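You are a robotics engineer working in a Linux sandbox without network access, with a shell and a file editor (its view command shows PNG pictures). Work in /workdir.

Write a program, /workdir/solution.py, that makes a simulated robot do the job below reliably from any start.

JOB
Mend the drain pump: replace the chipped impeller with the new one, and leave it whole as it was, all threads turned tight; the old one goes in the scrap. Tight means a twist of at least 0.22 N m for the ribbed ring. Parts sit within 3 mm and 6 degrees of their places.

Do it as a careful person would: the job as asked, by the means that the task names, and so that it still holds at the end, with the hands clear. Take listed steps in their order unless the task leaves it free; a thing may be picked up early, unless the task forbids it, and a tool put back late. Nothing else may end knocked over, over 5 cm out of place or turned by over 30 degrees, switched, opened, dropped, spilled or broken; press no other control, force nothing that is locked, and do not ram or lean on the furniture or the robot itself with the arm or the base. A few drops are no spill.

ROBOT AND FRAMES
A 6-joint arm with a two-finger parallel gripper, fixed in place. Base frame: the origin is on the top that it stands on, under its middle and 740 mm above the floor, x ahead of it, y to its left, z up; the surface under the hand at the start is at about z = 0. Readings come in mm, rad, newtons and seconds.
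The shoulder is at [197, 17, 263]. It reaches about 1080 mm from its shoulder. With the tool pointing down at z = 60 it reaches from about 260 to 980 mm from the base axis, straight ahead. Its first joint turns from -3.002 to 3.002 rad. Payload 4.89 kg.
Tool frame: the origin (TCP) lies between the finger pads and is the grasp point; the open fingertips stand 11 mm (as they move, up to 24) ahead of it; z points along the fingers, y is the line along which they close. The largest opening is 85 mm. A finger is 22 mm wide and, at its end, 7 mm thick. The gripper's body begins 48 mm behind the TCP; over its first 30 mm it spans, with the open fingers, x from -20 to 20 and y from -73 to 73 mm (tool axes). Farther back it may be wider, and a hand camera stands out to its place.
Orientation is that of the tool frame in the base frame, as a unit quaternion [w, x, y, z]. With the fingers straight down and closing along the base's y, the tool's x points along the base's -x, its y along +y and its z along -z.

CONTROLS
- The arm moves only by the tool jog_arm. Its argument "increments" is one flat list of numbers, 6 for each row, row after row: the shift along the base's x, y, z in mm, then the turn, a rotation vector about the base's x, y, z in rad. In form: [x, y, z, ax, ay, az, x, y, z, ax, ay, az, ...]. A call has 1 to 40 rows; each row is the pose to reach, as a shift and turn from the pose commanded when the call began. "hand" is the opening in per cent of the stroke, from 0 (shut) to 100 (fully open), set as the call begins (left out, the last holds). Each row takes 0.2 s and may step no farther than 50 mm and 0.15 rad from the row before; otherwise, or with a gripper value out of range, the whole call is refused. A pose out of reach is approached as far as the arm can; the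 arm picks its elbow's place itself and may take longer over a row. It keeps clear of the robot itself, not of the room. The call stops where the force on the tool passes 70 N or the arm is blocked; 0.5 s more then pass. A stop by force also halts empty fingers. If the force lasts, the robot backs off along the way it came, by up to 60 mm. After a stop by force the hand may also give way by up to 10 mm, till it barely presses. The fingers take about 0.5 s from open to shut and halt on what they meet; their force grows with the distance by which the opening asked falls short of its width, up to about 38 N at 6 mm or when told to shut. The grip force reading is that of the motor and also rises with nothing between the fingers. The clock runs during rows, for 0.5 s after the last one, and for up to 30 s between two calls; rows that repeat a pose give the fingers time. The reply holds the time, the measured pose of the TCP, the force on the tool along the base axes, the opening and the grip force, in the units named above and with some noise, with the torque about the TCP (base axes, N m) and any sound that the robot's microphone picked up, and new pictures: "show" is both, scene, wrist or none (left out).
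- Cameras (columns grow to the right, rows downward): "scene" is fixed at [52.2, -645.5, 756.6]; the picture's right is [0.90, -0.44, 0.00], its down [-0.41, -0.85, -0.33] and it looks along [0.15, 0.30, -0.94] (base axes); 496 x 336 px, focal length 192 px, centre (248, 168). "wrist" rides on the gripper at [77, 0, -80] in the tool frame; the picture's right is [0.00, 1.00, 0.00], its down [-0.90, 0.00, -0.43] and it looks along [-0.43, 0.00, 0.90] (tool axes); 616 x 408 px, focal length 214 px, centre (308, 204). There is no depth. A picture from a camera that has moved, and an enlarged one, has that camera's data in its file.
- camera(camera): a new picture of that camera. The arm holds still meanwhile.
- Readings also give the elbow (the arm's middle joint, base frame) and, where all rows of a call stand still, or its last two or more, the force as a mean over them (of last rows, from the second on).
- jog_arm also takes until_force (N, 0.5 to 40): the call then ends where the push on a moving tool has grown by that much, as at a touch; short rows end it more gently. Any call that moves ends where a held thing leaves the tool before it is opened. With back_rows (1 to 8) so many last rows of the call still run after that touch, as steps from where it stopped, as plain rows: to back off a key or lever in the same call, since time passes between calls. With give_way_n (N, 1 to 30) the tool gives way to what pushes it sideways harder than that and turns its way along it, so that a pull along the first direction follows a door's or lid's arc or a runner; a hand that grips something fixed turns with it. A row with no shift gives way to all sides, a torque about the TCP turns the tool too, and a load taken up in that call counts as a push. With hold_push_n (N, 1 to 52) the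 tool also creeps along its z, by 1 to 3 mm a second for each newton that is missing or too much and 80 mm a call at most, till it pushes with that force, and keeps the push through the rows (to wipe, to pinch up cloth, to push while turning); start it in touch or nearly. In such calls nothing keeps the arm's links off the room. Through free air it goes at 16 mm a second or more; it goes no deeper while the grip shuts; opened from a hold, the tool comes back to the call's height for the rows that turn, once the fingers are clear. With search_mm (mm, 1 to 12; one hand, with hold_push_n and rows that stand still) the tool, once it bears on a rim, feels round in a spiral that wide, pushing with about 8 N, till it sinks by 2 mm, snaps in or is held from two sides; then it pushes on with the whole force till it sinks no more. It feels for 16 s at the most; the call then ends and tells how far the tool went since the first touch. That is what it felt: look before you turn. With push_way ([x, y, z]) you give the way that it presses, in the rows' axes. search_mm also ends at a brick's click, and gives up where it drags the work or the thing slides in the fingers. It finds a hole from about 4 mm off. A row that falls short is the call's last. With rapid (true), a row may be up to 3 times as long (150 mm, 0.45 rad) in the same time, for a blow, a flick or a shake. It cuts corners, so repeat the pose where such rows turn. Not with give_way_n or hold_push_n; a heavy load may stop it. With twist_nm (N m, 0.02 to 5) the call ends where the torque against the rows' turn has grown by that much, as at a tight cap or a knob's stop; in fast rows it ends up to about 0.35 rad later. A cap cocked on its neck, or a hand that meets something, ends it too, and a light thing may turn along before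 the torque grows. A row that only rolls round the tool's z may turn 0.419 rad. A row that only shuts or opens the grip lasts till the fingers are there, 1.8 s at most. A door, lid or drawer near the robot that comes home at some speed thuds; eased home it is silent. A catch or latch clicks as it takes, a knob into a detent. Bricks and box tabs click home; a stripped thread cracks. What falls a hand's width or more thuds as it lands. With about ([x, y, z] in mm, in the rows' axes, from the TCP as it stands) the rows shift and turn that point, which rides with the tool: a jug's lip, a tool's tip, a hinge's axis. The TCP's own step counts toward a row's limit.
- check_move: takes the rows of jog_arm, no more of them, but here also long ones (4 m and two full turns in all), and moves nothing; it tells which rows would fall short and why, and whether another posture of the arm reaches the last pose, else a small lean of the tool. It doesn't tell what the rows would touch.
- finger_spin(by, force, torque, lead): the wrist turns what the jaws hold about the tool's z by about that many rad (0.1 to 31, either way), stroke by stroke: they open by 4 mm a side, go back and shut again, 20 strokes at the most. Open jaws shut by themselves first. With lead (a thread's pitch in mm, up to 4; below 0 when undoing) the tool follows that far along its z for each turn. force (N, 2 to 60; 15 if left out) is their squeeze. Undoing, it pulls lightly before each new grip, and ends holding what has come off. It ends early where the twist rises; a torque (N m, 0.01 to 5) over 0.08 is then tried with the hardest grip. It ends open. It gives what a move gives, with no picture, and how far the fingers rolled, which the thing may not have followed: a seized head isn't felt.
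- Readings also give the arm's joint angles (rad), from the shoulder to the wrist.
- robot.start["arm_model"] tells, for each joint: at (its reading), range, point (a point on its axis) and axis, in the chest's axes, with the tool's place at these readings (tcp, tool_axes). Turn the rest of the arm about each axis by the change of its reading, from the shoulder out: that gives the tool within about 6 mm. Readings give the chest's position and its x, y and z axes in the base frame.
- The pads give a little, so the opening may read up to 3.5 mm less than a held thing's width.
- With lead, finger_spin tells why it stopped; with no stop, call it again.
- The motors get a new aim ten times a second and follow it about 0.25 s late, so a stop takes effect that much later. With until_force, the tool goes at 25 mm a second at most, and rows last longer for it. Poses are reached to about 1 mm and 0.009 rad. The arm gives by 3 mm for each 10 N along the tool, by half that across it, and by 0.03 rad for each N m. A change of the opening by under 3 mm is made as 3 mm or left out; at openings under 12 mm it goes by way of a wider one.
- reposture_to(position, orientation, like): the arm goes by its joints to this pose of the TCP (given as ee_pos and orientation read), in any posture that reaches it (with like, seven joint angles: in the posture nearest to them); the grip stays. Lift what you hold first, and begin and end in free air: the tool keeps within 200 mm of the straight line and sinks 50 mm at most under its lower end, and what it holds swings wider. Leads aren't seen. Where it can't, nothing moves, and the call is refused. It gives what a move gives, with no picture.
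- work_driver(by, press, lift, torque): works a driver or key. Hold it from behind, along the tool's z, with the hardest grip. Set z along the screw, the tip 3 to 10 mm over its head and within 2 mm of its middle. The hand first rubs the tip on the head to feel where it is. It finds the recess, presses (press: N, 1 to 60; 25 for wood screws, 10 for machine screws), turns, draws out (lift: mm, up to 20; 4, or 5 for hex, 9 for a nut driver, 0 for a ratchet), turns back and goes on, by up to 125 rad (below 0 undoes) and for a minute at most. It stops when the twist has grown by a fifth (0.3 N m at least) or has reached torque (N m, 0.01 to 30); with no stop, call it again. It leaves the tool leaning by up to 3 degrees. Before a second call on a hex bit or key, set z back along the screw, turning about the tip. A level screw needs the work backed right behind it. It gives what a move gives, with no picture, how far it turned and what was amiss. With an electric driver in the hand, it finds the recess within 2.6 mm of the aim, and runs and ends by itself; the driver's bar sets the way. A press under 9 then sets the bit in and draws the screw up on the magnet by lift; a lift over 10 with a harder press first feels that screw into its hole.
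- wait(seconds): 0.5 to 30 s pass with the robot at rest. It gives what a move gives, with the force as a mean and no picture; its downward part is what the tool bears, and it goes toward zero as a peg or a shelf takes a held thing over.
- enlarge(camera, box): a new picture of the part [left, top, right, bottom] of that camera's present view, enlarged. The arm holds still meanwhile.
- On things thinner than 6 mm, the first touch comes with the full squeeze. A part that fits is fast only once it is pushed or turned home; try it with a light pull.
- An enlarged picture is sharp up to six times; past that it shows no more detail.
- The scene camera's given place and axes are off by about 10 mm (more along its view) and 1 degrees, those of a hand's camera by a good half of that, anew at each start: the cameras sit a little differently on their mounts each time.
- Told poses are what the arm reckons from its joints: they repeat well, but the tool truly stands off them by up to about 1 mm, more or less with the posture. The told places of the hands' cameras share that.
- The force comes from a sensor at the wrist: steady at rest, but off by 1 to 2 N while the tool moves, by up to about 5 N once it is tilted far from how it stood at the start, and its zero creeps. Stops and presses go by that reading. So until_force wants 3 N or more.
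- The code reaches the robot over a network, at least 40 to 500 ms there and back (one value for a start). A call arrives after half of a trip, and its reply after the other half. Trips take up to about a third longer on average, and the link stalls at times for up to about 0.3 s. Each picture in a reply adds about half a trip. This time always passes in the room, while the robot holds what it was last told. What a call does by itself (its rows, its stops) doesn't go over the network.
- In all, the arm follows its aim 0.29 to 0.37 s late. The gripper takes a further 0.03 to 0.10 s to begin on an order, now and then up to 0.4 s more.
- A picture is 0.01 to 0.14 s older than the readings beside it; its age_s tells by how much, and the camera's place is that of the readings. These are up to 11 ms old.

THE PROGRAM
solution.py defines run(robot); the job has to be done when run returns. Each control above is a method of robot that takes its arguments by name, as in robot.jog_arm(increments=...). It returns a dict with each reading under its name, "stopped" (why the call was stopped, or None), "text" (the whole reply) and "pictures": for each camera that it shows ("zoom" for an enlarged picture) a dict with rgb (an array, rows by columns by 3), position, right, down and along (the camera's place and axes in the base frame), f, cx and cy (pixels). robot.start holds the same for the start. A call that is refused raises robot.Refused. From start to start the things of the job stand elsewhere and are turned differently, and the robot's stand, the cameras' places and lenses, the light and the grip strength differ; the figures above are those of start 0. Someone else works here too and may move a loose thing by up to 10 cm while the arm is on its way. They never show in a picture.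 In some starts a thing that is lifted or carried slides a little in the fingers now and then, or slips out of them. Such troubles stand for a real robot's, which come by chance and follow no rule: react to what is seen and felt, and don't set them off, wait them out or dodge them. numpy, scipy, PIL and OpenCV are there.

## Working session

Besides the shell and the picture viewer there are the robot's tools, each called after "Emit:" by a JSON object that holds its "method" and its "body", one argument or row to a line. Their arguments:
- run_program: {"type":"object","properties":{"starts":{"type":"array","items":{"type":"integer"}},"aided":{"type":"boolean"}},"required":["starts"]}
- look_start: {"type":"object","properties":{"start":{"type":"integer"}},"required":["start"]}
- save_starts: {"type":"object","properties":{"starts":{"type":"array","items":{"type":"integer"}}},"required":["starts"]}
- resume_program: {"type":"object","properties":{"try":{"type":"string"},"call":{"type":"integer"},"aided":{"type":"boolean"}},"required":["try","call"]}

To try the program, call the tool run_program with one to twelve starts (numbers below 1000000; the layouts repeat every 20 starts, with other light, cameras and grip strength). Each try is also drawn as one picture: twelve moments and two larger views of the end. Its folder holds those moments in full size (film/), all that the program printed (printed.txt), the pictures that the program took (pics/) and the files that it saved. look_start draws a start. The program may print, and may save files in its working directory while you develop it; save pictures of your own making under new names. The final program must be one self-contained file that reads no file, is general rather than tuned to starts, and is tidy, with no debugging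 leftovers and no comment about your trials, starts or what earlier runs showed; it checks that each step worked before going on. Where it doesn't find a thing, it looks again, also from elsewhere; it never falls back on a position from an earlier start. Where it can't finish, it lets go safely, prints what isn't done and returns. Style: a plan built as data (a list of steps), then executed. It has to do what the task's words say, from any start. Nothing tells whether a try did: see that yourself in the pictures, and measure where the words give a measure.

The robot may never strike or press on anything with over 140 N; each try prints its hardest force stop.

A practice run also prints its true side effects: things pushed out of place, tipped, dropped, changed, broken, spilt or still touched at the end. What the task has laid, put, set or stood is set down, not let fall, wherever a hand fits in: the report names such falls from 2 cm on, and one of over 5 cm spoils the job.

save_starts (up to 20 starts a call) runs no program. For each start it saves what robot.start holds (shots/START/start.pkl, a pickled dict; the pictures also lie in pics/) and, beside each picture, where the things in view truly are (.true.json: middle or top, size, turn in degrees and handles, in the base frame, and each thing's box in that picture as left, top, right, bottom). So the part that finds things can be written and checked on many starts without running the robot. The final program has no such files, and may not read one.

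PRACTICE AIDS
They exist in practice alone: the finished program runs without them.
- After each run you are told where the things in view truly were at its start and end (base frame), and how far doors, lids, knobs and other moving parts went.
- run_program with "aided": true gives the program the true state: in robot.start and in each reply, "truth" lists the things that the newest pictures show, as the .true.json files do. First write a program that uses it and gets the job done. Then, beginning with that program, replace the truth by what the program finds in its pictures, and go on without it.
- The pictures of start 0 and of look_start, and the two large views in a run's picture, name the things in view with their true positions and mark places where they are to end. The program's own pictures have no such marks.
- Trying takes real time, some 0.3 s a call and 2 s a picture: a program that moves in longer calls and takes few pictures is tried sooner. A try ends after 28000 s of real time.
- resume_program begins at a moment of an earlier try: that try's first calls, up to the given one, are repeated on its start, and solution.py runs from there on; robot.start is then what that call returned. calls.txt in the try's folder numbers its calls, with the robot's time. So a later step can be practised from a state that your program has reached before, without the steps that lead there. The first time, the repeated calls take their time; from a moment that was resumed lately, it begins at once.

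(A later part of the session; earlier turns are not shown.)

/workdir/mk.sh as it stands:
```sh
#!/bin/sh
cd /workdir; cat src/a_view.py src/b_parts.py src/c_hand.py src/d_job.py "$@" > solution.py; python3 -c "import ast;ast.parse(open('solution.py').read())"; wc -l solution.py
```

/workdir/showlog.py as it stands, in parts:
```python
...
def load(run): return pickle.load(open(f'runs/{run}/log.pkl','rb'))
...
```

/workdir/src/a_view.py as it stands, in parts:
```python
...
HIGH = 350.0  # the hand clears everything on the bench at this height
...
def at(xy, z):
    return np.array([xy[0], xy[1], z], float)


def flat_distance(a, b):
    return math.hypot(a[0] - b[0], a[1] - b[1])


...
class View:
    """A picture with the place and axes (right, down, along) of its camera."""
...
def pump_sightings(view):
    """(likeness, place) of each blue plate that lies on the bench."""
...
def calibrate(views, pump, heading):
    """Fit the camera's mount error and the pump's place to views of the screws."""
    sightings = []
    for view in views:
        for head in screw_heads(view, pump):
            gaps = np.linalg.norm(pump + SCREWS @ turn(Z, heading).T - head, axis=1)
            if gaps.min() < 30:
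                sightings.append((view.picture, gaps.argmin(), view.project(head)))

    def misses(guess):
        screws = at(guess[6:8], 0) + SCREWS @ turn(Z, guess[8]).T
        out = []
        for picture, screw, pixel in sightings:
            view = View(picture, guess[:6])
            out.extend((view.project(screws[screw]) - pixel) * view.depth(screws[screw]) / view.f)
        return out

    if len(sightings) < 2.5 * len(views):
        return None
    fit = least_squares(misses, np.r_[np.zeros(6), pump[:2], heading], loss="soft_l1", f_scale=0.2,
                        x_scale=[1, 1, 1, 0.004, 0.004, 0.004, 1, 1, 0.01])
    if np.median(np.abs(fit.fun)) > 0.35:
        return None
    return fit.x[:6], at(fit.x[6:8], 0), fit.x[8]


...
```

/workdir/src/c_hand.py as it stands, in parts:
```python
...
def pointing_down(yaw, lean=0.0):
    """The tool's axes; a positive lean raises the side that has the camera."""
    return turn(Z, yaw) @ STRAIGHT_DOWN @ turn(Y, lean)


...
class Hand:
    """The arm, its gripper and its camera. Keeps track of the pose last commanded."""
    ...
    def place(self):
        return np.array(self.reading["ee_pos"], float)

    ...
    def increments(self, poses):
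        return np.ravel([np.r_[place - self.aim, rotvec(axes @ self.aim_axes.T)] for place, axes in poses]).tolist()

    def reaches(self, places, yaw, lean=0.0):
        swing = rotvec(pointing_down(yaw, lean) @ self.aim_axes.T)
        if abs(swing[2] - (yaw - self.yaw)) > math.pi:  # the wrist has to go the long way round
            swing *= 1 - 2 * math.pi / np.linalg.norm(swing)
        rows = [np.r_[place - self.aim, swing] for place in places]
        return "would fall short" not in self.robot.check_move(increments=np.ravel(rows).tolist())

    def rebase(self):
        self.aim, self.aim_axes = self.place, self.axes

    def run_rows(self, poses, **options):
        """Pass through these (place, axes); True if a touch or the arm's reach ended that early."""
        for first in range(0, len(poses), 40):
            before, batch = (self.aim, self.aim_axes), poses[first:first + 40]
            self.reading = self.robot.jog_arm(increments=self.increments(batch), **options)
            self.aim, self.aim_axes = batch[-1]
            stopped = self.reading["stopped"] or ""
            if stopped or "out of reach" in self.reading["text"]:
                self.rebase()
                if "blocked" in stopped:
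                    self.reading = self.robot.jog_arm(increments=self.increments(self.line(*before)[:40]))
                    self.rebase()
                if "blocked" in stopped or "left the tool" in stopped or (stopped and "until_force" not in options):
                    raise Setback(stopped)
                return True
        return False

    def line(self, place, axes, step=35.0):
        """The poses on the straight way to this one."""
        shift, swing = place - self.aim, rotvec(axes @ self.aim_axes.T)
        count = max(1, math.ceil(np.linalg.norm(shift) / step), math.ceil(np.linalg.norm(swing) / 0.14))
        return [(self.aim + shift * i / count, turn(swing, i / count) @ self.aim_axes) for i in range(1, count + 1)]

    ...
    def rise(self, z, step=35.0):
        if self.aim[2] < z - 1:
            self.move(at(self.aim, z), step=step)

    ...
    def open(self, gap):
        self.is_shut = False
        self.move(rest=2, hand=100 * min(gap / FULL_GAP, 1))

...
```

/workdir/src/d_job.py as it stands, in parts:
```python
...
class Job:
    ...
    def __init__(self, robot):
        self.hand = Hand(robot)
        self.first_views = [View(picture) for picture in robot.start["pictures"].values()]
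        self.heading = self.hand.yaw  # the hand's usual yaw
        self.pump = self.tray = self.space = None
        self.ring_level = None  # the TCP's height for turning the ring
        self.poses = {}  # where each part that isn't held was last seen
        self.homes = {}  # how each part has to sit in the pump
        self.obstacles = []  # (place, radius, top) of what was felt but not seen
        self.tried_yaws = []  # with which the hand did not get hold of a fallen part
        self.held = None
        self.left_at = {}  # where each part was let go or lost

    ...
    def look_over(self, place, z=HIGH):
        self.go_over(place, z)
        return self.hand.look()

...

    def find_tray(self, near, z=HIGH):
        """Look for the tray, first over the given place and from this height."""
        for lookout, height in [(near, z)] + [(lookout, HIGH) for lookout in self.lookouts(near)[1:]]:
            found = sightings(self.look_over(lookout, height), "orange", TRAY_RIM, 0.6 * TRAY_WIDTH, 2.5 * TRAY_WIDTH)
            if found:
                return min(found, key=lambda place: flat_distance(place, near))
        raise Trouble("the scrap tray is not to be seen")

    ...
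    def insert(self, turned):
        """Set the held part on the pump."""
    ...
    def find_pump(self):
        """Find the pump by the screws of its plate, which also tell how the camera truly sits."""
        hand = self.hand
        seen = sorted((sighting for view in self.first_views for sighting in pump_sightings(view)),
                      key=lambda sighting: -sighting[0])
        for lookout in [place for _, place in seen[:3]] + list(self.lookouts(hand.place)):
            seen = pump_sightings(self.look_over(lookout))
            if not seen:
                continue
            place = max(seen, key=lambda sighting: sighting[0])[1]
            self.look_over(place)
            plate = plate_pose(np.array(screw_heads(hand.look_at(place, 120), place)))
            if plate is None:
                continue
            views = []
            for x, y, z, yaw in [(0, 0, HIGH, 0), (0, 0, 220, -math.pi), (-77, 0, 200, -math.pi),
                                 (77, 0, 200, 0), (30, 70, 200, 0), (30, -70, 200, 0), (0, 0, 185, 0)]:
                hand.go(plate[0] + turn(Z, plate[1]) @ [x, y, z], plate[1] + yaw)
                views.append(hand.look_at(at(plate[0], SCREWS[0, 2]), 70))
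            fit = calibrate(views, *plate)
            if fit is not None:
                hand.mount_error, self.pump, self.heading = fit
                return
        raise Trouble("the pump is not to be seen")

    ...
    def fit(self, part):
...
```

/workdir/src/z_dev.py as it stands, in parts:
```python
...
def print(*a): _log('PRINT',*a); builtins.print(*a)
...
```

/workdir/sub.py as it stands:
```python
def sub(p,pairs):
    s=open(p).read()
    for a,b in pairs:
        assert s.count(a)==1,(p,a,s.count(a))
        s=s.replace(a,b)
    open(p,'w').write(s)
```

```bash
cd /workdir; python3 - <<'E'
import pickle,glob,numpy as np
for f in sorted(glob.glob('shots/*/start.pkl'),key=lambda f:int(f.split('/')[1])):
    s=pickle.load(open(f,'rb')); print(f.split('/')[1],np.round(s['ee_pos']).astype(int).tolist(),np.round(s['joint angles'],2).tolist(),np.round(s['elbow']).astype(int).tolist(), np.round(s['pictures']['scene']['position']).astype(int).tolist())
print(s['text'][:600]); print(s['arm_model'])
E
cat > src/x_reach.py <<'E'


def run(robot):
    h=Hand(robot); print(h.place,h.reading['joint angles']); p=np.array([282.,-550,350]); a=pointing_down(0.0)
    def chk(name,ps):
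        r=robot.check_move(increments=h.increments([(np.array(q,float),a) for q in ps])); print(name,r['text'][:260])
    chk('straight',[p])
    x,y,z=h.place
    chk('out',[(x,y-200,z),(282,y-200,z),p]); chk('low',[(x,y,350),p]); chk('up',[(x,y,600),(282,-550,600),p]); chk('in',[(x,y+120,z),(282,y+120,z),p])
    r=robot.jog_arm(increments=h.increments(h.line(p,a))); print(r['text'][:700],r['stopped']); h.reading=r; h.rebase()
    try:
        r=robot.reposture_to(position=p.tolist(),orientation=[0,0,1,0]); print(r['text'][:700])
    except robot.Refused as e: print('REFUSED',e)
E
./mk.sh src/x_reach.py
```

```text
0 [267, -574, 390] [-1.44, 0.25, 0.0, 1.43, 1.68, 1.57, -1.44] [80, -104, 675] [52, -646, 757]
1 [-42, -559, 317] [-1.99, 0.19, 0.0, 1.7, 1.88, 1.57, -1.99] [34, -75, 681] [391, -503, 599]
2 [149, -536, 308] [-1.66, 0.14, 0.0, 1.78, 1.92, 1.57, -1.66] [62, -58, 684] [220, -648, 596]
3 [-36, -534, 339] [-2.0, 0.11, 0.0, 1.73, 1.84, 1.57, -2.0] [47, -46, 685] [218, -646, 757]
4 [220, -486, 328] [-1.52, 0.04, 0.0, 1.83, 1.88, 1.57, -1.52] [68, -19, 688] [395, -646, 598]
5 [-147, -762, 341] [-2.0, 0.74, 0.0, 0.82, 1.56, 1.57, -2.0] [-54, -262, 578] [212, -501, 598]
6 [402, -315, 384] [-1.04, -0.1, 0.0, 1.82, 1.72, 1.57, -1.04] [45, 39, 686] [408, 637, 610]
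7 [212, -471, 306] [-1.53, 0.02, 0.0, 1.91, 1.93, 1.57, -1.53] [67, -10, 688] [403, 488, 762]
8 [522, -299, 327] [-0.82, 0.14, 0.0, 1.73, 1.87, 1.57, -0.82] [105, -38, 684] [228, -498, 598]
9 [487, -270, 315] [-0.83, 0.04, 0.0, 1.87, 1.91, 1.57, -0.83] [77, -8, 688] [225, -646, 757]
10 [325, -346, 317] [-1.23, -0.13, 0.0, 2.03, 1.9, 1.57, -1.23] [48, 56, 684] [401, 640, 759]
11 [507, -199, 319] [-0.7, -0.0, 0.0, 1.9, 1.9, 1.57, -0.7] [64, 6, 688] [395, 488, 603]
12 [303, -393, 312] [-1.31, -0.06, 0.0, 1.98, 1.92, 1.57, -1.31] [60, 27, 687] [394, -501, 597]
13 [257, -374, 354] [-1.41, -0.19, 0.0, 1.98, 1.79, 1.57, -1.41] [54, 82, 680] [393, -644, 599]
14 [42, -622, 292] [-1.82, 0.33, 0.0, 1.58, 1.91, 1.57, -1.82] [33, -135, 665] [393, -499, 758]
15 [-105, -769, 294] [-1.95, 0.74, 0.0, 0.94, 1.68, 1.57, -1.95] [-40, -267, 578] [213, -649, 598]
16 [481, -350, 379] [-0.94, 0.1, 0.0, 1.63, 1.74, 1.57, -0.94] [92, -32, 686] [225, -500, 757]
17 [68, -524, 309] [-1.82, 0.09, 0.0, 1.83, 1.92, 1.57, -1.81] [57, -39, 686] [394, -504, 597]
18 [609, 12, 353] [-0.22, 0.12, 0.0, 1.68, 1.8, 1.57, -0.22] [111, -4, 685] [222, 488, 602]
19 [-8, -483, 300] [-1.99, 0.01, 0.0, 1.94, 1.95, 1.57, -1.99] [64, -7, 688] [218, -500, 596]
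142 [-280, -485, 473] [-2.41, 0.91, 0.0, 0.16, 4.21, -1.57, 0.73] [-184, -228, 525] [212, -502, 758]
time: 0.0
ee_pos: [-280.3, -485.0, 473.3]
orientation: [0.0, 0.0, 1.0, 0.0]
force: [0.0, 0.1, 0.2]
torque: [-0.02, 0.01, 0.0]
finger_gap: 85.0
gripper_force: 0.0
joint angles: [-2.41, 0.906, 0.0, 0.161, 4.206, -1.571, 0.731]
elbow: [-184.1, -228.1, 525.0]
chest position: [-0.1, -0.0, 263.1]
chest axes: [[1.0, 0.0, 0.0], [0.0, 1.0, 0.0], [0.0, 0.0, 1.0]]
{'at': [-2.41065, 0.90513, 0.0, 0.16022, 4.20642, -1.57097, 0.73129], 'range': [[-2.96706, 2.96706], [-1.65806, 1.95477], [0.0, 0.0], [0.03491, 2.86234], [-1.15192, 4.76475], [-2.96706, 2.96706], [-3.05433, 3.05433]], 'point': [[60.0, 0.0, 0.0], [152.1, -102.7, 0.0], [152.1, -102.7, 0.0], [-184.2, -228.4, 262.5], [-439.6, -457.4, 452.3], [-354.8, -551.9, 452.3], [-280.3, -485.1, 352.3]], 'axis': [[0.0, 0.0, 1.0], [0.6676, -0.7445, 0.0], [0.0, 0.0, 0.0], [0.6676, -0.7445, 0.0], [-0.6676, 0.7445, 0.0], [-0.7445, -0.6676, -0.0005], [0.0003, 0.0004, -1.0]], 'slides': [False, False, False, False, False, False, False], 'tcp': [-280.3, -485.0, 210.3], 'tool_axes': [[-1.0, 0.0003, -0.0003], [0.0003, 1.0, 0.0004], [0.0003, 0.0004, -1.0]]}
1256 solution.py
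```

Emit:
{"method": "run_program", "body": {
  "starts": [142]
}}

```text
start 142: the program ran to its end; ended at 7 s after 7 calls; force stops 0; side effects: none; picture: runs/034_start142/film.png
truly, at the start (base frame, mm): new impeller middle [96.0, -674.0, 12.0], turned -58.0 degrees; pump housing middle [205.0, -550.0, 111.0], turned -90.0 degrees; ribbed ring middle [205.0, -550.0, 76.0], turned -90.0 degrees; scrap top [209.0, -831.0, 4.0], turned -121.0 degrees
truly, at the end (base frame, mm): new impeller middle [96.0, -674.0, 12.0], turned -58.0 degrees; pump housing middle [205.0, -550.0, 111.0], turned -90.0 degrees; ribbed ring middle [205.0, -550.0, 76.0], turned -90.0 degrees; scrap top [209.0, -831.0, 4.0], turned -121.0 degrees; drain pump leaflet middle [503.0, -517.0, 133.0], turned -75.0 degrees; scrap tray middle [209.0, -831.0, 13.0], turned -121.0 degrees
[-280.3 -485.   473.3] [-2.41, 0.906, 0.0, 0.161, 4.206, -1.571, 0.731]
straight would fall short: row 1 (row 1: the arm would meet the robot's body; short by 576.0 mm and 0.0 rad; another posture of the arm reaches the last pose)
out would fall short: row 1, 2, 3 (row 1: joint 3 at its end (1 is at the shoulder); short by 196.0 mm and 0.0 rad; another posture of the arm reaches the last pose)
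low would fall short: row 1, 2 (row 1: the arm would meet the robot's body; short by 121.0 mm and 0.0 rad; another posture of the arm reaches the last pose)
up would fall short: row 1, 2, 3 (row 1: joint 3 at its end (1 is at the shoulder); short by 121.0 mm and 0.0 rad; another posture of the arm reaches the last pose)
in would fall short: row 1, 2, 3 (row 1: the arm would meet the robot's body; short by 117.0 mm and 0.0 rad; another posture of the arm reaches the last pose)
time: 1.1
ee_pos: [-277.7, -485.6, 472.8]
orientation: [0.0, 0.0, 1.0, 0.0]
force: [0.4, 0.1, -0.6]
torque: [-0.01, 0.06, 0.0]
finger_gap: 85.0
gripper_force: 0.0
joint angles: [-2.407, 0.888, 0.0, 0.194, 4.224, -1.571, 0.735]
elbow: [-180.1, -226.0, 531.0]
out of reach, approached as far as the arm can: row 1 (row 1: the arm would meet the robot's body; short by 31.0 mm and 0.0 rad)
joints allow a turn about the tool's z of: [2.269, -3.665]
chest position: [-0.1, -0.0, 263.1]
chest axes: [[1.0, 0.0, 0.0], [0.0, 1.0, 0.0], [0.0, 0.0, 1.0]] None
time: 7.0
ee_pos: [281.8, -550.0, 349.8]
orientation: [-0.001, -0.001, 1.0, 0.0]
force: [0.5, -0.3, 0.1]
torque: [0.06, 0.08, -0.01]
finger_gap: 85.0
gripper_force: 0.1
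joint angles: [-1.415, 0.227, 0.0, 1.564, 1.789, 1.573, -1.417]
elbow: [82.0, -93.0, 677.1]
chest position: [-0.1, -0.0, 263.1]
chest axes: [[1.0, 0.0, 0.0], [0.0, 1.0, 0.0], [0.0, 0.0, 1.0]]
```

Emit:
{"method": "save_starts", "body": {
  "starts": [1000,1001,1002,1003,1004,1005,1006,1007,1008,1009,1010,1011,1012,1013,1014,1015,1016,1017,1018,1019]
}}

```text
shots/1000: start.pkl, pics/000_scene.true.json, pics/000_wrist.true.json
shots/1001: start.pkl, pics/000_scene.true.json, pics/000_wrist.true.json
shots/1002: start.pkl, pics/000_scene.true.json, pics/000_wrist.true.json
shots/1003: start.pkl, pics/000_scene.true.json, pics/000_wrist.true.json
shots/1004: start.pkl, pics/000_scene.true.json, pics/000_wrist.true.json
shots/1005: start.pkl, pics/000_scene.true.json, pics/000_wrist.true.json
shots/1006: start.pkl, pics/000_scene.true.json, pics/000_wrist.true.json
shots/1007: start.pkl, pics/000_scene.true.json, pics/000_wrist.true.json
shots/1008: start.pkl, pics/000_scene.true.json, pics/000_wrist.true.json
shots/1009: start.pkl, pics/000_scene.true.json, pics/000_wrist.true.json
shots/1010: start.pkl, pics/000_scene.true.json, pics/000_wrist.true.json
shots/1011: start.pkl, pics/000_scene.true.json, pics/000_wrist.true.json
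shots/1012: start.pkl, pics/000_scene.true.json, pics/000_wrist.true.json
shots/1013: start.pkl, pics/000_scene.true.json, pics/000_wrist.true.json
shots/1014: start.pkl, pics/000_scene.true.json, pics/000_wrist.true.json
shots/1015: start.pkl, pics/000_scene.true.json, pics/000_wrist.true.json
shots/1016: start.pkl, pics/000_scene.true.json, pics/000_wrist.true.json
shots/1017: start.pkl, pics/000_scene.true.json, pics/000_wrist.true.json
shots/1018: start.pkl, pics/000_scene.true.json, pics/000_wrist.true.json
shots/1019: start.pkl, pics/000_scene.true.json, pics/000_wrist.true.json
```

Emit:
{"method": "save_starts", "body": {
  "starts": [1020,1021,1022,1023,1024,1025,1026,1027,1028,1029,1030,1031,1032,1033,1034,1035,1036,1037,1038,1039]
}}

```text
shots/1020: start.pkl, pics/000_scene.true.json, pics/000_wrist.true.json
shots/1021: start.pkl, pics/000_scene.true.json, pics/000_wrist.true.json
shots/1022: start.pkl, pics/000_scene.true.json, pics/000_wrist.true.json
shots/1023: start.pkl, pics/000_scene.true.json, pics/000_wrist.true.json
shots/1024: start.pkl, pics/000_scene.true.json, pics/000_wrist.true.json
shots/1025: start.pkl, pics/000_scene.true.json, pics/000_wrist.true.json
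shots/1026: start.pkl, pics/000_scene.true.json, pics/000_wrist.true.json
shots/1027: start.pkl, pics/000_scene.true.json, pics/000_wrist.true.json
shots/1028: start.pkl, pics/000_scene.true.json, pics/000_wrist.true.json
shots/1029: start.pkl, pics/000_scene.true.json, pics/000_wrist.true.json
shots/1030: start.pkl, pics/000_scene.true.json, pics/000_wrist.true.json
shots/1031: start.pkl, pics/000_scene.true.json, pics/000_wrist.true.json
shots/1032: start.pkl, pics/000_scene.true.json, pics/000_wrist.true.json
shots/1033: start.pkl, pics/000_scene.true.json, pics/000_wrist.true.json
shots/1034: start.pkl, pics/000_scene.true.json, pics/000_wrist.true.json
shots/1035: start.pkl, pics/000_scene.true.json, pics/000_wrist.true.json
shots/1036: start.pkl, pics/000_scene.true.json, pics/000_wrist.true.json
shots/1037: start.pkl, pics/000_scene.true.json, pics/000_wrist.true.json
shots/1038: start.pkl, pics/000_scene.true.json, pics/000_wrist.true.json
shots/1039: start.pkl, pics/000_scene.true.json, pics/000_wrist.true.json
```

Emit:
{"method": "save_starts", "body": {
  "starts": [1040,1041,1042,1043,1044,1045,1046,1047,1048,1049,1050,1051,1052,1053,1054,1055,1056,1057,1058,1059]
}}

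```text
shots/1040: start.pkl, pics/000_scene.true.json, pics/000_wrist.true.json
shots/1041: start.pkl, pics/000_scene.true.json, pics/000_wrist.true.json
shots/1042: start.pkl, pics/000_scene.true.json, pics/000_wrist.true.json
shots/1043: start.pkl, pics/000_scene.true.json, pics/000_wrist.true.json
shots/1044: start.pkl, pics/000_scene.true.json, pics/000_wrist.true.json
shots/1045: start.pkl, pics/000_scene.true.json, pics/000_wrist.true.json
shots/1046: start.pkl, pics/000_scene.true.json, pics/000_wrist.true.json
shots/1047: start.pkl, pics/000_scene.true.json, pics/000_wrist.true.json
shots/1048: start.pkl, pics/000_scene.true.json, pics/000_wrist.true.json
shots/1049: start.pkl, pics/000_scene.true.json, pics/000_wrist.true.json
shots/1050: start.pkl, pics/000_scene.true.json, pics/000_wrist.true.json
shots/1051: start.pkl, pics/000_scene.true.json, pics/000_wrist.true.json
shots/1052: start.pkl, pics/000_scene.true.json, pics/000_wrist.true.json
shots/1053: start.pkl, pics/000_scene.true.json, pics/000_wrist.true.json
shots/1054: start.pkl, pics/000_scene.true.json, pics/000_wrist.true.json
shots/1055: start.pkl, pics/000_scene.true.json, pics/000_wrist.true.json
shots/1056: start.pkl, pics/000_scene.true.json, pics/000_wrist.true.json
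shots/1057: start.pkl, pics/000_scene.true.json, pics/000_wrist.true.json
shots/1058: start.pkl, pics/000_scene.true.json, pics/000_wrist.true.json
shots/1059: start.pkl, pics/000_scene.true.json, pics/000_wrist.true.json
```

Emit:
{"method": "save_starts", "body": {
  "starts": [1060,1061,1062,1063,1064,1065,1066,1067,1068,1069,1070,1071,1072,1073,1074,1075,1076,1077,1078,1079]
}}

```text
shots/1060: start.pkl, pics/000_scene.true.json, pics/000_wrist.true.json
shots/1061: start.pkl, pics/000_scene.true.json, pics/000_wrist.true.json
shots/1062: start.pkl, pics/000_scene.true.json, pics/000_wrist.true.json
shots/1063: start.pkl, pics/000_scene.true.json, pics/000_wrist.true.json
shots/1064: start.pkl, pics/000_scene.true.json, pics/000_wrist.true.json
shots/1065: start.pkl, pics/000_scene.true.json, pics/000_wrist.true.json
shots/1066: start.pkl, pics/000_scene.true.json, pics/000_wrist.true.json
shots/1067: start.pkl, pics/000_scene.true.json, pics/000_wrist.true.json
shots/1068: start.pkl, pics/000_scene.true.json, pics/000_wrist.true.json
shots/1069: start.pkl, pics/000_scene.true.json, pics/000_wrist.true.json
shots/1070: start.pkl, pics/000_scene.true.json, pics/000_wrist.true.json
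shots/1071: start.pkl, pics/000_scene.true.json, pics/000_wrist.true.json
shots/1072: start.pkl, pics/000_scene.true.json, pics/000_wrist.true.json
shots/1073: start.pkl, pics/000_scene.true.json, pics/000_wrist.true.json
shots/1074: start.pkl, pics/000_scene.true.json, pics/000_wrist.true.json
shots/1075: start.pkl, pics/000_scene.true.json, pics/000_wrist.true.json
shots/1076: start.pkl, pics/000_scene.true.json, pics/000_wrist.true.json
shots/1077: start.pkl, pics/000_scene.true.json, pics/000_wrist.true.json
shots/1078: start.pkl, pics/000_scene.true.json, pics/000_wrist.true.json
shots/1079: start.pkl, pics/000_scene.true.json, pics/000_wrist.true.json
```

```bash
cd /workdir; python3 - <<'E'
import pickle,glob,json,numpy as np
exec(open('/workdir/src/a_view.py').read())
P=[]
for f in sorted(glob.glob('shots/*/start.pkl'),key=lambda f:int(f.split('/')[1])):
    s=pickle.load(open(f,'rb')); n=int(f.split('/')[1]); j=np.array(s['joint angles']); p=np.array(s['ee_pos']); P.append(np.r_[p,j,s['elbow']])
    vs=[View(q) for q in s['pictures'].values()]
    seen=sorted((x for v in vs for x in pump_sightings(v)),key=lambda x:-x[0])
    t=None
    for g in glob.glob('shots/%d/pics/*.true.json'%n):
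        for th in json.load(open(g)) if isinstance(json.load(open(g)),list) else json.load(open(g)).get('things',[]):
            if 'housing' in th.get('name',''): t=np.array(th.get('middle'))
    d=[round(flat_distance(x[1],t)) for x in seen[:3]] if t is not None else '?'
    odd=j[5]<0 or j[3]<0.6 or p[0]<-150 or abs(s['orientation'][2])<0.999 or d=='?' or not d or d[0]>60
    if odd: print(n,p.round().astype(int).tolist(),j.round(2).tolist(),s['orientation'],d)
P=np.array(P); print(len(P),P.min(0).round(2),P.max(0).round(2))
E
```

```text
Traceback (most recent call last):
  File "<stdin>", line 12, in <module>
  File "<string>", line 59, in flat_distance
IndexError: too many indices for array: array is 0-dimensional, but 1 were indexed
```

```bash
cd /workdir; python3 - <<'E'
import pickle,glob,json,numpy as np
exec(open('/workdir/src/a_view.py').read())
P=[]; T={}
for g in glob.glob('shots/*/pics/*.true.json'):
    J=json.load(open(g))
    for th in J if isinstance(J,list) else J.get('things',[]):
        if 'housing' in th.get('name','') and th.get('middle') is not None: T[int(g.split('/')[1])%20]=np.array(th['middle'])
print(len(T))
for f in sorted(glob.glob('shots/*/start.pkl'),key=lambda f:int(f.split('/')[1])):
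    s=pickle.load(open(f,'rb')); n=int(f.split('/')[1]); j=np.array(s['joint angles']); p=np.array(s['ee_pos']); P.append(np.r_[p,j,s['elbow']])
    vs=[View(q) for q in s['pictures'].values()]
    seen=sorted((x for v in vs for x in pump_sightings(v)),key=lambda x:-x[0])
    t=T.get(n%20)
    d=[round(flat_distance(x[1],t)) for x in seen[:3]] if t is not None else '?'
    odd=j[5]<0 or j[3]<0.6 or p[0]<-150 or abs(s['orientation'][2])<0.999 or d=='?' or not d or d[0]>70
    if odd: print(n,p.round().astype(int).tolist(),j.round(2).tolist(),s['orientation'],d)
P=np.array(P); print(len(P),P.min(0).round(2).tolist(),P.max(0).round(2).tolist())
E
```

```text
0
0 [267, -574, 390] [-1.44, 0.25, 0.0, 1.43, 1.68, 1.57, -1.44] [0.0, 0.001, 1.0, 0.0] ?
1 [-42, -559, 317] [-1.99, 0.19, 0.0, 1.7, 1.88, 1.57, -1.99] [0.0, 0.0, 1.0, 0.001] ?
2 [149, -536, 308] [-1.66, 0.14, 0.0, 1.78, 1.92, 1.57, -1.66] [0.0, 0.0, 1.0, -0.001] ?
3 [-36, -534, 339] [-2.0, 0.11, 0.0, 1.73, 1.84, 1.57, -2.0] [0.0, 0.0, 1.0, 0.0] ?
4 [220, -486, 328] [-1.52, 0.04, 0.0, 1.83, 1.88, 1.57, -1.52] [0.0, 0.0, 1.0, 0.0] ?
5 [-147, -762, 341] [-2.0, 0.74, 0.0, 0.82, 1.56, 1.57, -2.0] [0.0, 0.0, 1.0, -0.001] ?
6 [402, -315, 384] [-1.04, -0.1, 0.0, 1.82, 1.72, 1.57, -1.04] [-0.001, 0.0, 1.0, 0.001] ?
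7 [212, -471, 306] [-1.53, 0.02, 0.0, 1.91, 1.93, 1.57, -1.53] [0.0, 0.0, 1.0, 0.0] ?
8 [522, -299, 327] [-0.82, 0.14, 0.0, 1.73, 1.87, 1.57, -0.82] [0.001, 0.001, 1.0, -0.001] ?
9 [487, -270, 315] [-0.83, 0.04, 0.0, 1.87, 1.91, 1.57, -0.83] [0.0, 0.0, 1.0, 0.001] ?
10 [325, -346, 317] [-1.23, -0.13, 0.0, 2.03, 1.9, 1.57, -1.23] [0.0, -0.001, 1.0, -0.001] ?
11 [507, -199, 319] [-0.7, -0.0, 0.0, 1.9, 1.9, 1.57, -0.7] [0.001, 0.0, 1.0, -0.001] ?
12 [303, -393, 312] [-1.31, -0.06, 0.0, 1.98, 1.92, 1.57, -1.31] [0.0, 0.0, 1.0, 0.001] ?
13 [257, -374, 354] [-1.41, -0.19, 0.0, 1.98, 1.79, 1.57, -1.41] [0.0, 0.0, 1.0, 0.0] ?
14 [42, -622, 292] [-1.82, 0.33, 0.0, 1.58, 1.91, 1.57, -1.82] [0.0, 0.001, 1.0, 0.0] ?
15 [-105, -769, 294] [-1.95, 0.74, 0.0, 0.94, 1.68, 1.57, -1.95] [0.0, 0.001, 1.0, 0.0] ?
16 [481, -350, 379] [-0.94, 0.1, 0.0, 1.63, 1.74, 1.57, -0.94] [0.0, 0.001, 1.0, 0.0] ?
17 [68, -524, 309] [-1.82, 0.09, 0.0, 1.83, 1.92, 1.57, -1.81] [0.0, 0.001, 1.0, 0.0] ?
18 [609, 12, 353] [-0.22, 0.12, 0.0, 1.68, 1.8, 1.57, -0.22] [0.0, 0.0, 1.0, 0.0] ?
19 [-8, -483, 300] [-1.99, 0.01, 0.0, 1.94, 1.95, 1.57, -1.99] [0.001, 0.0, 1.0, -0.001] ?
142 [-280, -485, 473] [-2.41, 0.91, 0.0, 0.16, 4.21, -1.57, 0.73] [0.0, 0.0, 1.0, 0.0] ?
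1000 [399, -263, 345] [-0.98, -0.18, 0.0, 1.99, 1.82, 1.57, -0.98] [0.001, 0.0, 1.0, -0.001] ?
1001 [168, -586, 337] [-1.62, 0.24, 0.0, 1.58, 1.82, 1.57, -1.62] [0.0, 0.0, 1.0, 0.0] ?
1002 [167, -620, 338] [-1.61, 0.32, 0.0, 1.48, 1.79, 1.57, -1.61] [0.0, 0.0, 1.0, 0.0] ?
1003 [-203, -749, 264] [-2.08, 0.77, 0.0, 0.96, 1.74, 1.57, -2.08] [-0.001, 0.0, 1.0, -0.001] ?
1004 [-88, -771, 288] [-1.93, 0.73, 0.0, 0.96, 1.7, 1.57, -1.93] [0.0, 0.0, 1.0, 0.0] ?
1005 [395, -262, 285] [-0.98, -0.13, 0.0, 2.11, 1.98, 1.57, -0.98] [0.0, 0.001, 1.0, 0.0] ?
1006 [33, -451, 316] [-1.93, -0.09, 0.0, 2.0, 1.9, 1.57, -1.93] [0.0, 0.0, 1.0, 0.0] ?
1007 [298, -325, 372] [-1.28, -0.26, 0.0, 1.98, 1.73, 1.57, -1.28] [-0.001, 0.0, 1.0, -0.001] ?
1008 [185, -455, 329] [-1.59, -0.05, 0.0, 1.92, 1.87, 1.57, -1.59] [0.0, 0.0, 1.0, 0.0] ?
1009 [406, -192, 337] [-0.85, -0.26, 0.0, 2.07, 1.82, 1.57, -0.85] [-0.001, 0.0, 1.0, 0.0] ?
1010 [-20, -573, 374] [-1.94, 0.18, 0.0, 1.56, 1.74, 1.57, -1.94] [0.0, 0.0, 1.0, 0.0] ?
1011 [104, -614, 344] [-1.72, 0.28, 0.0, 1.51, 1.79, 1.57, -1.72] [0.0, 0.0, 1.0, 0.0] ?
1012 [503, -340, 360] [-0.9, 0.14, 0.0, 1.64, 1.78, 1.57, -0.9] [0.0, 0.0, 1.0, 0.0] ?
1013 [-3, -549, 299] [-1.93, 0.17, 0.0, 1.77, 1.94, 1.57, -1.93] [0.0, 0.0, 1.0, 0.0] ?
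1014 [245, -570, 355] [-1.48, 0.24, 0.0, 1.54, 1.77, 1.57, -1.48] [0.001, 0.0, 1.0, 0.0] ?
1015 [192, -456, 334] [-1.57, -0.05, 0.0, 1.91, 1.86, 1.57, -1.58] [0.0, -0.001, 1.0, 0.0] ?
1016 [366, -503, 355] [-1.25, 0.21, 0.0, 1.57, 1.78, 1.57, -1.25] [0.0, 0.0, 1.0, 0.0] ?
1017 [104, -456, 294] [-1.77, -0.06, 0.0, 2.02, 1.97, 1.57, -1.77] [0.0, 0.0, 1.0, 0.0] ?
1018 [108, -522, 352] [-1.74, 0.06, 0.0, 1.75, 1.81, 1.57, -1.74] [0.0, 0.0, 1.0, 0.0] ?
1019 [471, -371, 326] [-0.98, 0.15, 0.0, 1.72, 1.87, 1.57, -0.98] [0.0, 0.0, 1.0, 0.0] ?
1020 [-91, -770, 320] [-1.94, 0.73, 0.0, 0.89, 1.62, 1.57, -1.94] [0.001, 0.001, 1.0, 0.0] ?
1021 [-89, -770, 344] [-1.93, 0.72, 0.0, 0.83, 1.56, 1.57, -1.93] [0.0, 0.0, 1.0, 0.001] ?
1022 [478, -294, 333] [-0.88, 0.04, 0.0, 1.82, 1.86, 1.57, -0.88] [0.0, 0.0, 1.0, 0.0] ?
1023 [-36, -559, 390] [-1.98, 0.15, 0.0, 1.56, 1.7, 1.57, -1.98] [-0.001, 0.0, 1.0, 0.0] ?
1024 [281, -397, 302] [-1.36, -0.07, 0.0, 2.02, 1.94, 1.57, -1.36] [0.0, 0.0, 1.0, 0.0] ?
1025 [271, -397, 362] [-1.38, -0.13, 0.0, 1.91, 1.78, 1.57, -1.38] [0.0, 0.0, 1.0, 0.0] ?
1026 [-37, -559, 379] [-1.98, 0.15, 0.0, 1.58, 1.73, 1.57, -1.98] [-0.001, 0.0, 1.0, 0.0] ?
1027 [516, -370, 382] [-0.91, 0.2, 0.0, 1.52, 1.71, 1.57, -0.91] [0.0, 0.0, 1.0, 0.0] ?
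1028 [448, -313, 379] [-0.95, -0.01, 0.0, 1.76, 1.74, 1.57, -0.95] [-0.001, 0.0, 1.0, 0.0] ?
1029 [501, -255, 344] [-0.79, 0.03, 0.0, 1.8, 1.83, 1.57, -0.79] [0.001, 0.0, 1.0, 0.001] ?
1030 [554, -219, 376] [-0.67, 0.09, 0.0, 1.66, 1.74, 1.57, -0.67] [0.0, 0.0, 1.0, 0.0] ?
1031 [391, -182, 371] [-0.86, -0.32, 0.0, 2.03, 1.7, 1.57, -0.86] [-0.001, 0.0, 1.0, 0.0] ?
1032 [265, -404, 314] [-1.4, -0.09, 0.0, 2.0, 1.91, 1.57, -1.4] [0.001, 0.0, 1.0, 0.0] ?
1033 [169, -479, 316] [-1.62, 0.01, 0.0, 1.9, 1.91, 1.57, -1.62] [0.0, 0.0, 1.0, 0.0] ?
1034 [278, -367, 320] [-1.35, -0.16, 0.0, 2.05, 1.88, 1.57, -1.36] [0.0, -0.001, 1.0, 0.0] ?
1035 [-28, -513, 289] [-2.0, 0.1, 0.0, 1.88, 1.97, 1.57, -2.0] [0.0, 0.0, 1.0, 0.001] ?
1036 [296, -453, 294] [-1.36, 0.07, 0.0, 1.89, 1.96, 1.57, -1.36] [0.0, 0.0, 1.0, 0.0] ?
1037 [116, -454, 350] [-1.74, -0.1, 0.0, 1.92, 1.81, 1.57, -1.74] [0.0, 0.0, 1.0, 0.0] ?
1038 [420, -239, 299] [-0.9, -0.13, 0.0, 2.07, 1.94, 1.57, -0.9] [0.0, 0.0, 1.0, 0.0] ?
1039 [248, -358, 329] [-1.42, -0.23, 0.0, 2.07, 1.84, 1.57, -1.42] [0.0, 0.0, 1.0, -0.001] ?
1040 [182, -614, 380] [-1.59, 0.29, 0.0, 1.4, 1.7, 1.57, -1.59] [0.0, 0.0, 1.0, 0.0] ?
1041 [-29, -532, 370] [-1.99, 0.09, 0.0, 1.67, 1.76, 1.57, -1.99] [0.0, 0.0, 1.0, 0.0] ?
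1042 [168, -447, 291] [-1.63, -0.05, 0.0, 2.02, 1.98, 1.57, -1.63] [0.0, 0.0, 1.0, 0.0] ?
1043 [508, -253, 342] [-0.78, 0.04, 0.0, 1.79, 1.84, 1.57, -0.78] [0.001, 0.0, 1.0, 0.0] ?
1044 [284, -326, 391] [-1.32, -0.28, 0.0, 1.95, 1.67, 1.57, -1.32] [0.0, 0.0, 1.0, 0.0] ?
1045 [462, -384, 309] [-1.0, 0.17, 0.0, 1.74, 1.91, 1.57, -1.0] [-0.001, 0.0, 1.0, 0.0] ?
1046 [10, -484, 318] [-1.95, -0.01, 0.0, 1.91, 1.9, 1.57, -1.95] [0.0, -0.001, 1.0, 0.0] ?
1047 [-94, -770, 287] [-1.94, 0.74, 0.0, 0.96, 1.7, 1.57, -1.94] [0.0, 0.0, 1.0, 0.0] ?
1048 [6, -627, 343] [-1.87, 0.31, 0.0, 1.47, 1.78, 1.57, -1.87] [0.0, 0.0, 1.0, -0.001] ?
1049 [442, -212, 319] [-0.82, -0.13, 0.0, 2.02, 1.89, 1.57, -0.82] [-0.001, 0.0, 1.0, -0.001] ?
1050 [78, -425, 292] [-1.85, -0.14, 0.0, 2.1, 1.96, 1.57, -1.85] [0.0, 0.0, 1.0, -0.001] ?
1051 [362, -252, 326] [-1.04, -0.26, 0.0, 2.1, 1.84, 1.57, -1.04] [0.0, 0.0, 1.0, 0.0] ?
1052 [343, -387, 285] [-1.22, 0.01, 0.0, 1.99, 2.0, 1.57, -1.22] [0.0, 0.0, 1.0, 0.0] ?
1053 [426, -136, 339] [-0.71, -0.27, 0.0, 2.08, 1.81, 1.57, -0.71] [0.0, 0.0, 1.0, 0.0] ?
1054 [86, -426, 380] [-1.83, -0.19, 0.0, 1.91, 1.72, 1.57, -1.83] [0.001, 0.003, 1.0, 0.0] ?
1055 [391, -347, 359] [-1.09, -0.05, 0.0, 1.85, 1.79, 1.57, -1.09] [0.001, 0.0, 1.0, 0.0] ?
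1056 [216, -539, 327] [-1.53, 0.16, 0.0, 1.7, 1.86, 1.57, -1.53] [0.0, 0.0, 1.0, 0.0] ?
1057 [2, -596, 327] [-1.89, 0.25, 0.0, 1.59, 1.84, 1.57, -1.89] [0.0, 0.001, 1.0, -0.001] ?
1058 [425, -381, 327] [-1.06, 0.08, 0.0, 1.79, 1.88, 1.57, -1.06] [0.0, 0.0, 1.0, -0.001] ?
1059 [607, 4, 353] [-0.24, 0.12, 0.0, 1.69, 1.8, 1.57, -0.24] [0.0, 0.0, 1.0, 0.0] ?
1060 [-19, -482, 359] [-2.01, -0.03, 0.0, 1.82, 1.79, 1.57, -2.01] [0.0, -0.001, 1.0, -0.001] ?
1061 [318, -320, 314] [-1.22, -0.2, 0.0, 2.09, 1.89, 1.57, -1.22] [0.0, -0.001, 1.0, 0.0] ?
1062 [294, -321, 316] [-1.28, -0.24, 0.0, 2.12, 1.88, 1.57, -1.28] [0.0, 0.0, 1.0, 0.0] ?
1063 [-108, -768, 300] [-1.96, 0.73, 0.0, 0.93, 1.66, 1.57, -1.96] [0.0, 0.0, 1.0, 0.0] ?
1064 [-29, -560, 327] [-1.97, 0.18, 0.0, 1.68, 1.86, 1.57, -1.97] [0.0, 0.0, 1.0, 0.0] ?
1065 [618, 70, 352] [-0.12, 0.15, 0.0, 1.65, 1.8, 1.57, -0.12] [-0.001, -0.001, 1.0, 0.0] ?
1066 [189, -496, 291] [-1.58, 0.08, 0.0, 1.89, 1.97, 1.57, -1.58] [0.0, 0.0, 1.0, 0.001] ?
1067 [313, -298, 392] [-1.22, -0.3, 0.0, 1.96, 1.66, 1.57, -1.22] [0.0, -0.001, 1.0, -0.001] ?
1068 [217, -537, 363] [-1.53, 0.14, 0.0, 1.63, 1.77, 1.57, -1.53] [0.0, 0.0, 1.0, 0.0] ?
1069 [138, -432, 343] [-1.7, -0.14, 0.0, 1.97, 1.82, 1.57, -1.7] [0.0, 0.0, 1.0, 0.0] ?
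1070 [137, -517, 385] [-1.68, 0.04, 0.0, 1.68, 1.72, 1.57, -1.68] [0.0, 0.0, 1.0, 0.0] ?
1071 [352, -452, 349] [-1.25, 0.1, 0.0, 1.72, 1.82, 1.57, -1.25] [0.0, 0.0, 1.0, 0.0] ?
1072 [27, -530, 302] [-1.89, 0.11, 0.0, 1.83, 1.94, 1.57, -1.89] [0.0, 0.0, 1.0, 0.001] ?
1073 [-110, -768, 263] [-1.96, 0.75, 0.0, 1.0, 1.75, 1.57, -1.96] [0.0, 0.0, 1.0, 0.0] ?
1074 [-136, -764, 371] [-1.99, 0.74, 0.0, 0.74, 1.48, 1.57, -1.99] [0.0, 0.0, 1.0, 0.0] ?
1075 [59, -457, 296] [-1.87, -0.06, 0.0, 2.02, 1.96, 1.57, -1.87] [0.0, 0.0, 1.0, 0.0] ?
1076 [-43, -549, 348] [-2.0, 0.14, 0.0, 1.67, 1.81, 1.57, -2.0] [0.0, 0.0, 1.0, 0.0] ?
1077 [328, -405, 364] [-1.27, -0.04, 0.0, 1.82, 1.78, 1.57, -1.27] [0.0, 0.0, 1.0, 0.0] ?
1078 [526, -344, 295] [-0.87, 0.23, 0.0, 1.7, 1.94, 1.57, -0.87] [0.0, 0.0, 1.0, 0.0] ?
1079 [504, -296, 330] [-0.84, 0.1, 0.0, 1.77, 1.87, 1.57, -0.84] [0.0, 0.0, 1.0, 0.0] ?
101 [-280.3, -770.8, 262.9, -2.41, -0.32, 0.0, 0.16, 1.48, -1.57, -2.08, -184.1, -269.7, 525.0] [617.9, 70.3, 473.3, -0.12, 0.91, 0.0, 2.12, 4.21, 1.57, 0.73, 129.0, 118.1, 688.2]
```

```bash
cd /workdir; cat > /tmp/e.py <<'E'
import sys; sys.path.insert(0,'/workdir')
from sub import sub
sub('src/c_hand.py',[
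('''LEANS = ''','''POSTURE = [0.2, 0.0, 1.6, 1.8, math.pi / 2]  # the inner joints: elbow up, wrist over the tool
LEANS = '''),
('''    def run_rows(self, poses''','''    def unfold(self, place):
        """Go to the place by the joints, if the wrist is flipped or the arm's straight way there is barred."""
        if self.reading["joint angles"][-2] < 0 or not self.reaches([at(place, HIGH)], 0.0):
            self.rise(HIGH)
            bearing = math.atan2(place[1], place[0])
            with suppress(self.robot.Refused):
                self.reading = self.robot.reposture_to(position=at(place, HIGH + 100).tolist(),
                                                       orientation=[0, 0, 1, 0], like=[bearing, *POSTURE, bearing])
                self.rebase()

    def run_rows(self, poses'''),
])
sub('src/a_view.py',[
('''    if np.median(np.abs(fit.fun)) > 0.35:
''','''    if np.median(np.abs(fit.fun)) > 0.35 or np.linalg.norm(fit.x[:3]) > 30:
'''),
])
sub('src/d_job.py',[
('self.heading = self.hand.yaw  #','self.heading = 0.0  #'),
('''            seen = pump_sightings(self.look_over(lookout))
''','''            hand.unfold(lookout)
            seen = pump_sightings(self.look_over(lookout))
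'''),
('''    def find_tray(self, near, z=HIGH):
        """Look for the tray, first over the given place and from this height."""
''','''    def find_tray(self, near, z=HIGH, looks=3):
        """Look for the tray, first over the given place and from this height, till it lies under the camera."""
'''),
('''                return min(found, key=lambda place: flat_distance(place, near))
''','''                tray = min(found, key=lambda place: flat_distance(place, near))
                return tray if looks == 1 or flat_distance(tray, lookout) < 8 else self.find_tray(tray, z, looks - 1)
'''),
])
E
python3 /tmp/e.py; ./mk.sh src/z_dev.py; grep -h "impeller_is_fast\| press " runs/032*/dev.txt | sed 's/  */ /g; s/yaw.*Fz/Fz/; s/Tz.*//' | grep -v is_fast | awk '{printf "%s %s/%s; ", $3,$10,$12}'; echo; grep -h -B4 "PRINT Setback" runs/032_start147/dev.txt | cut -c1-170
```

```text
1323 solution.py
(120.72) 120.7]/31.3; (129.00) 132.0]/48.3; (122.23) 120.7]/26.6; (129.00) 131.4]/50.6; (121.95) 121.5]/18.6; (129.00) 131.6]/45.8; (121.50) 120.9]/24.7; (129.00) 131.0]/52.3; (121.22) 120.3]/26.2; (129.00) 131.7]/50.1; (121.79) 120.3]/27.0; (129.00) 131.6]/47.8; (121.24) 120.0]/24.7; (129.00) 131.4]/47.7; (122.00) 120.4]/23.2; (129.00) 131.5]/50.4; (122.81) 122.7]/10.7; (129.00) 131.5]/48.5; 
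 368    match mouth 0.06 16 ring score 0.73 colour 0.96 [134.02, -571.56, 0.0, -1.04] 
 368 locate (ring)  -> [134.02, -571.56, 0.0, -1.04]
 374  grasp (ring) RAISES Setback('the fingers met something beside the ring')
 374 take (ring) RAISES Setback('the fingers met something beside the ring')
 374 PRINT Setback: the fingers met something beside the ring
```

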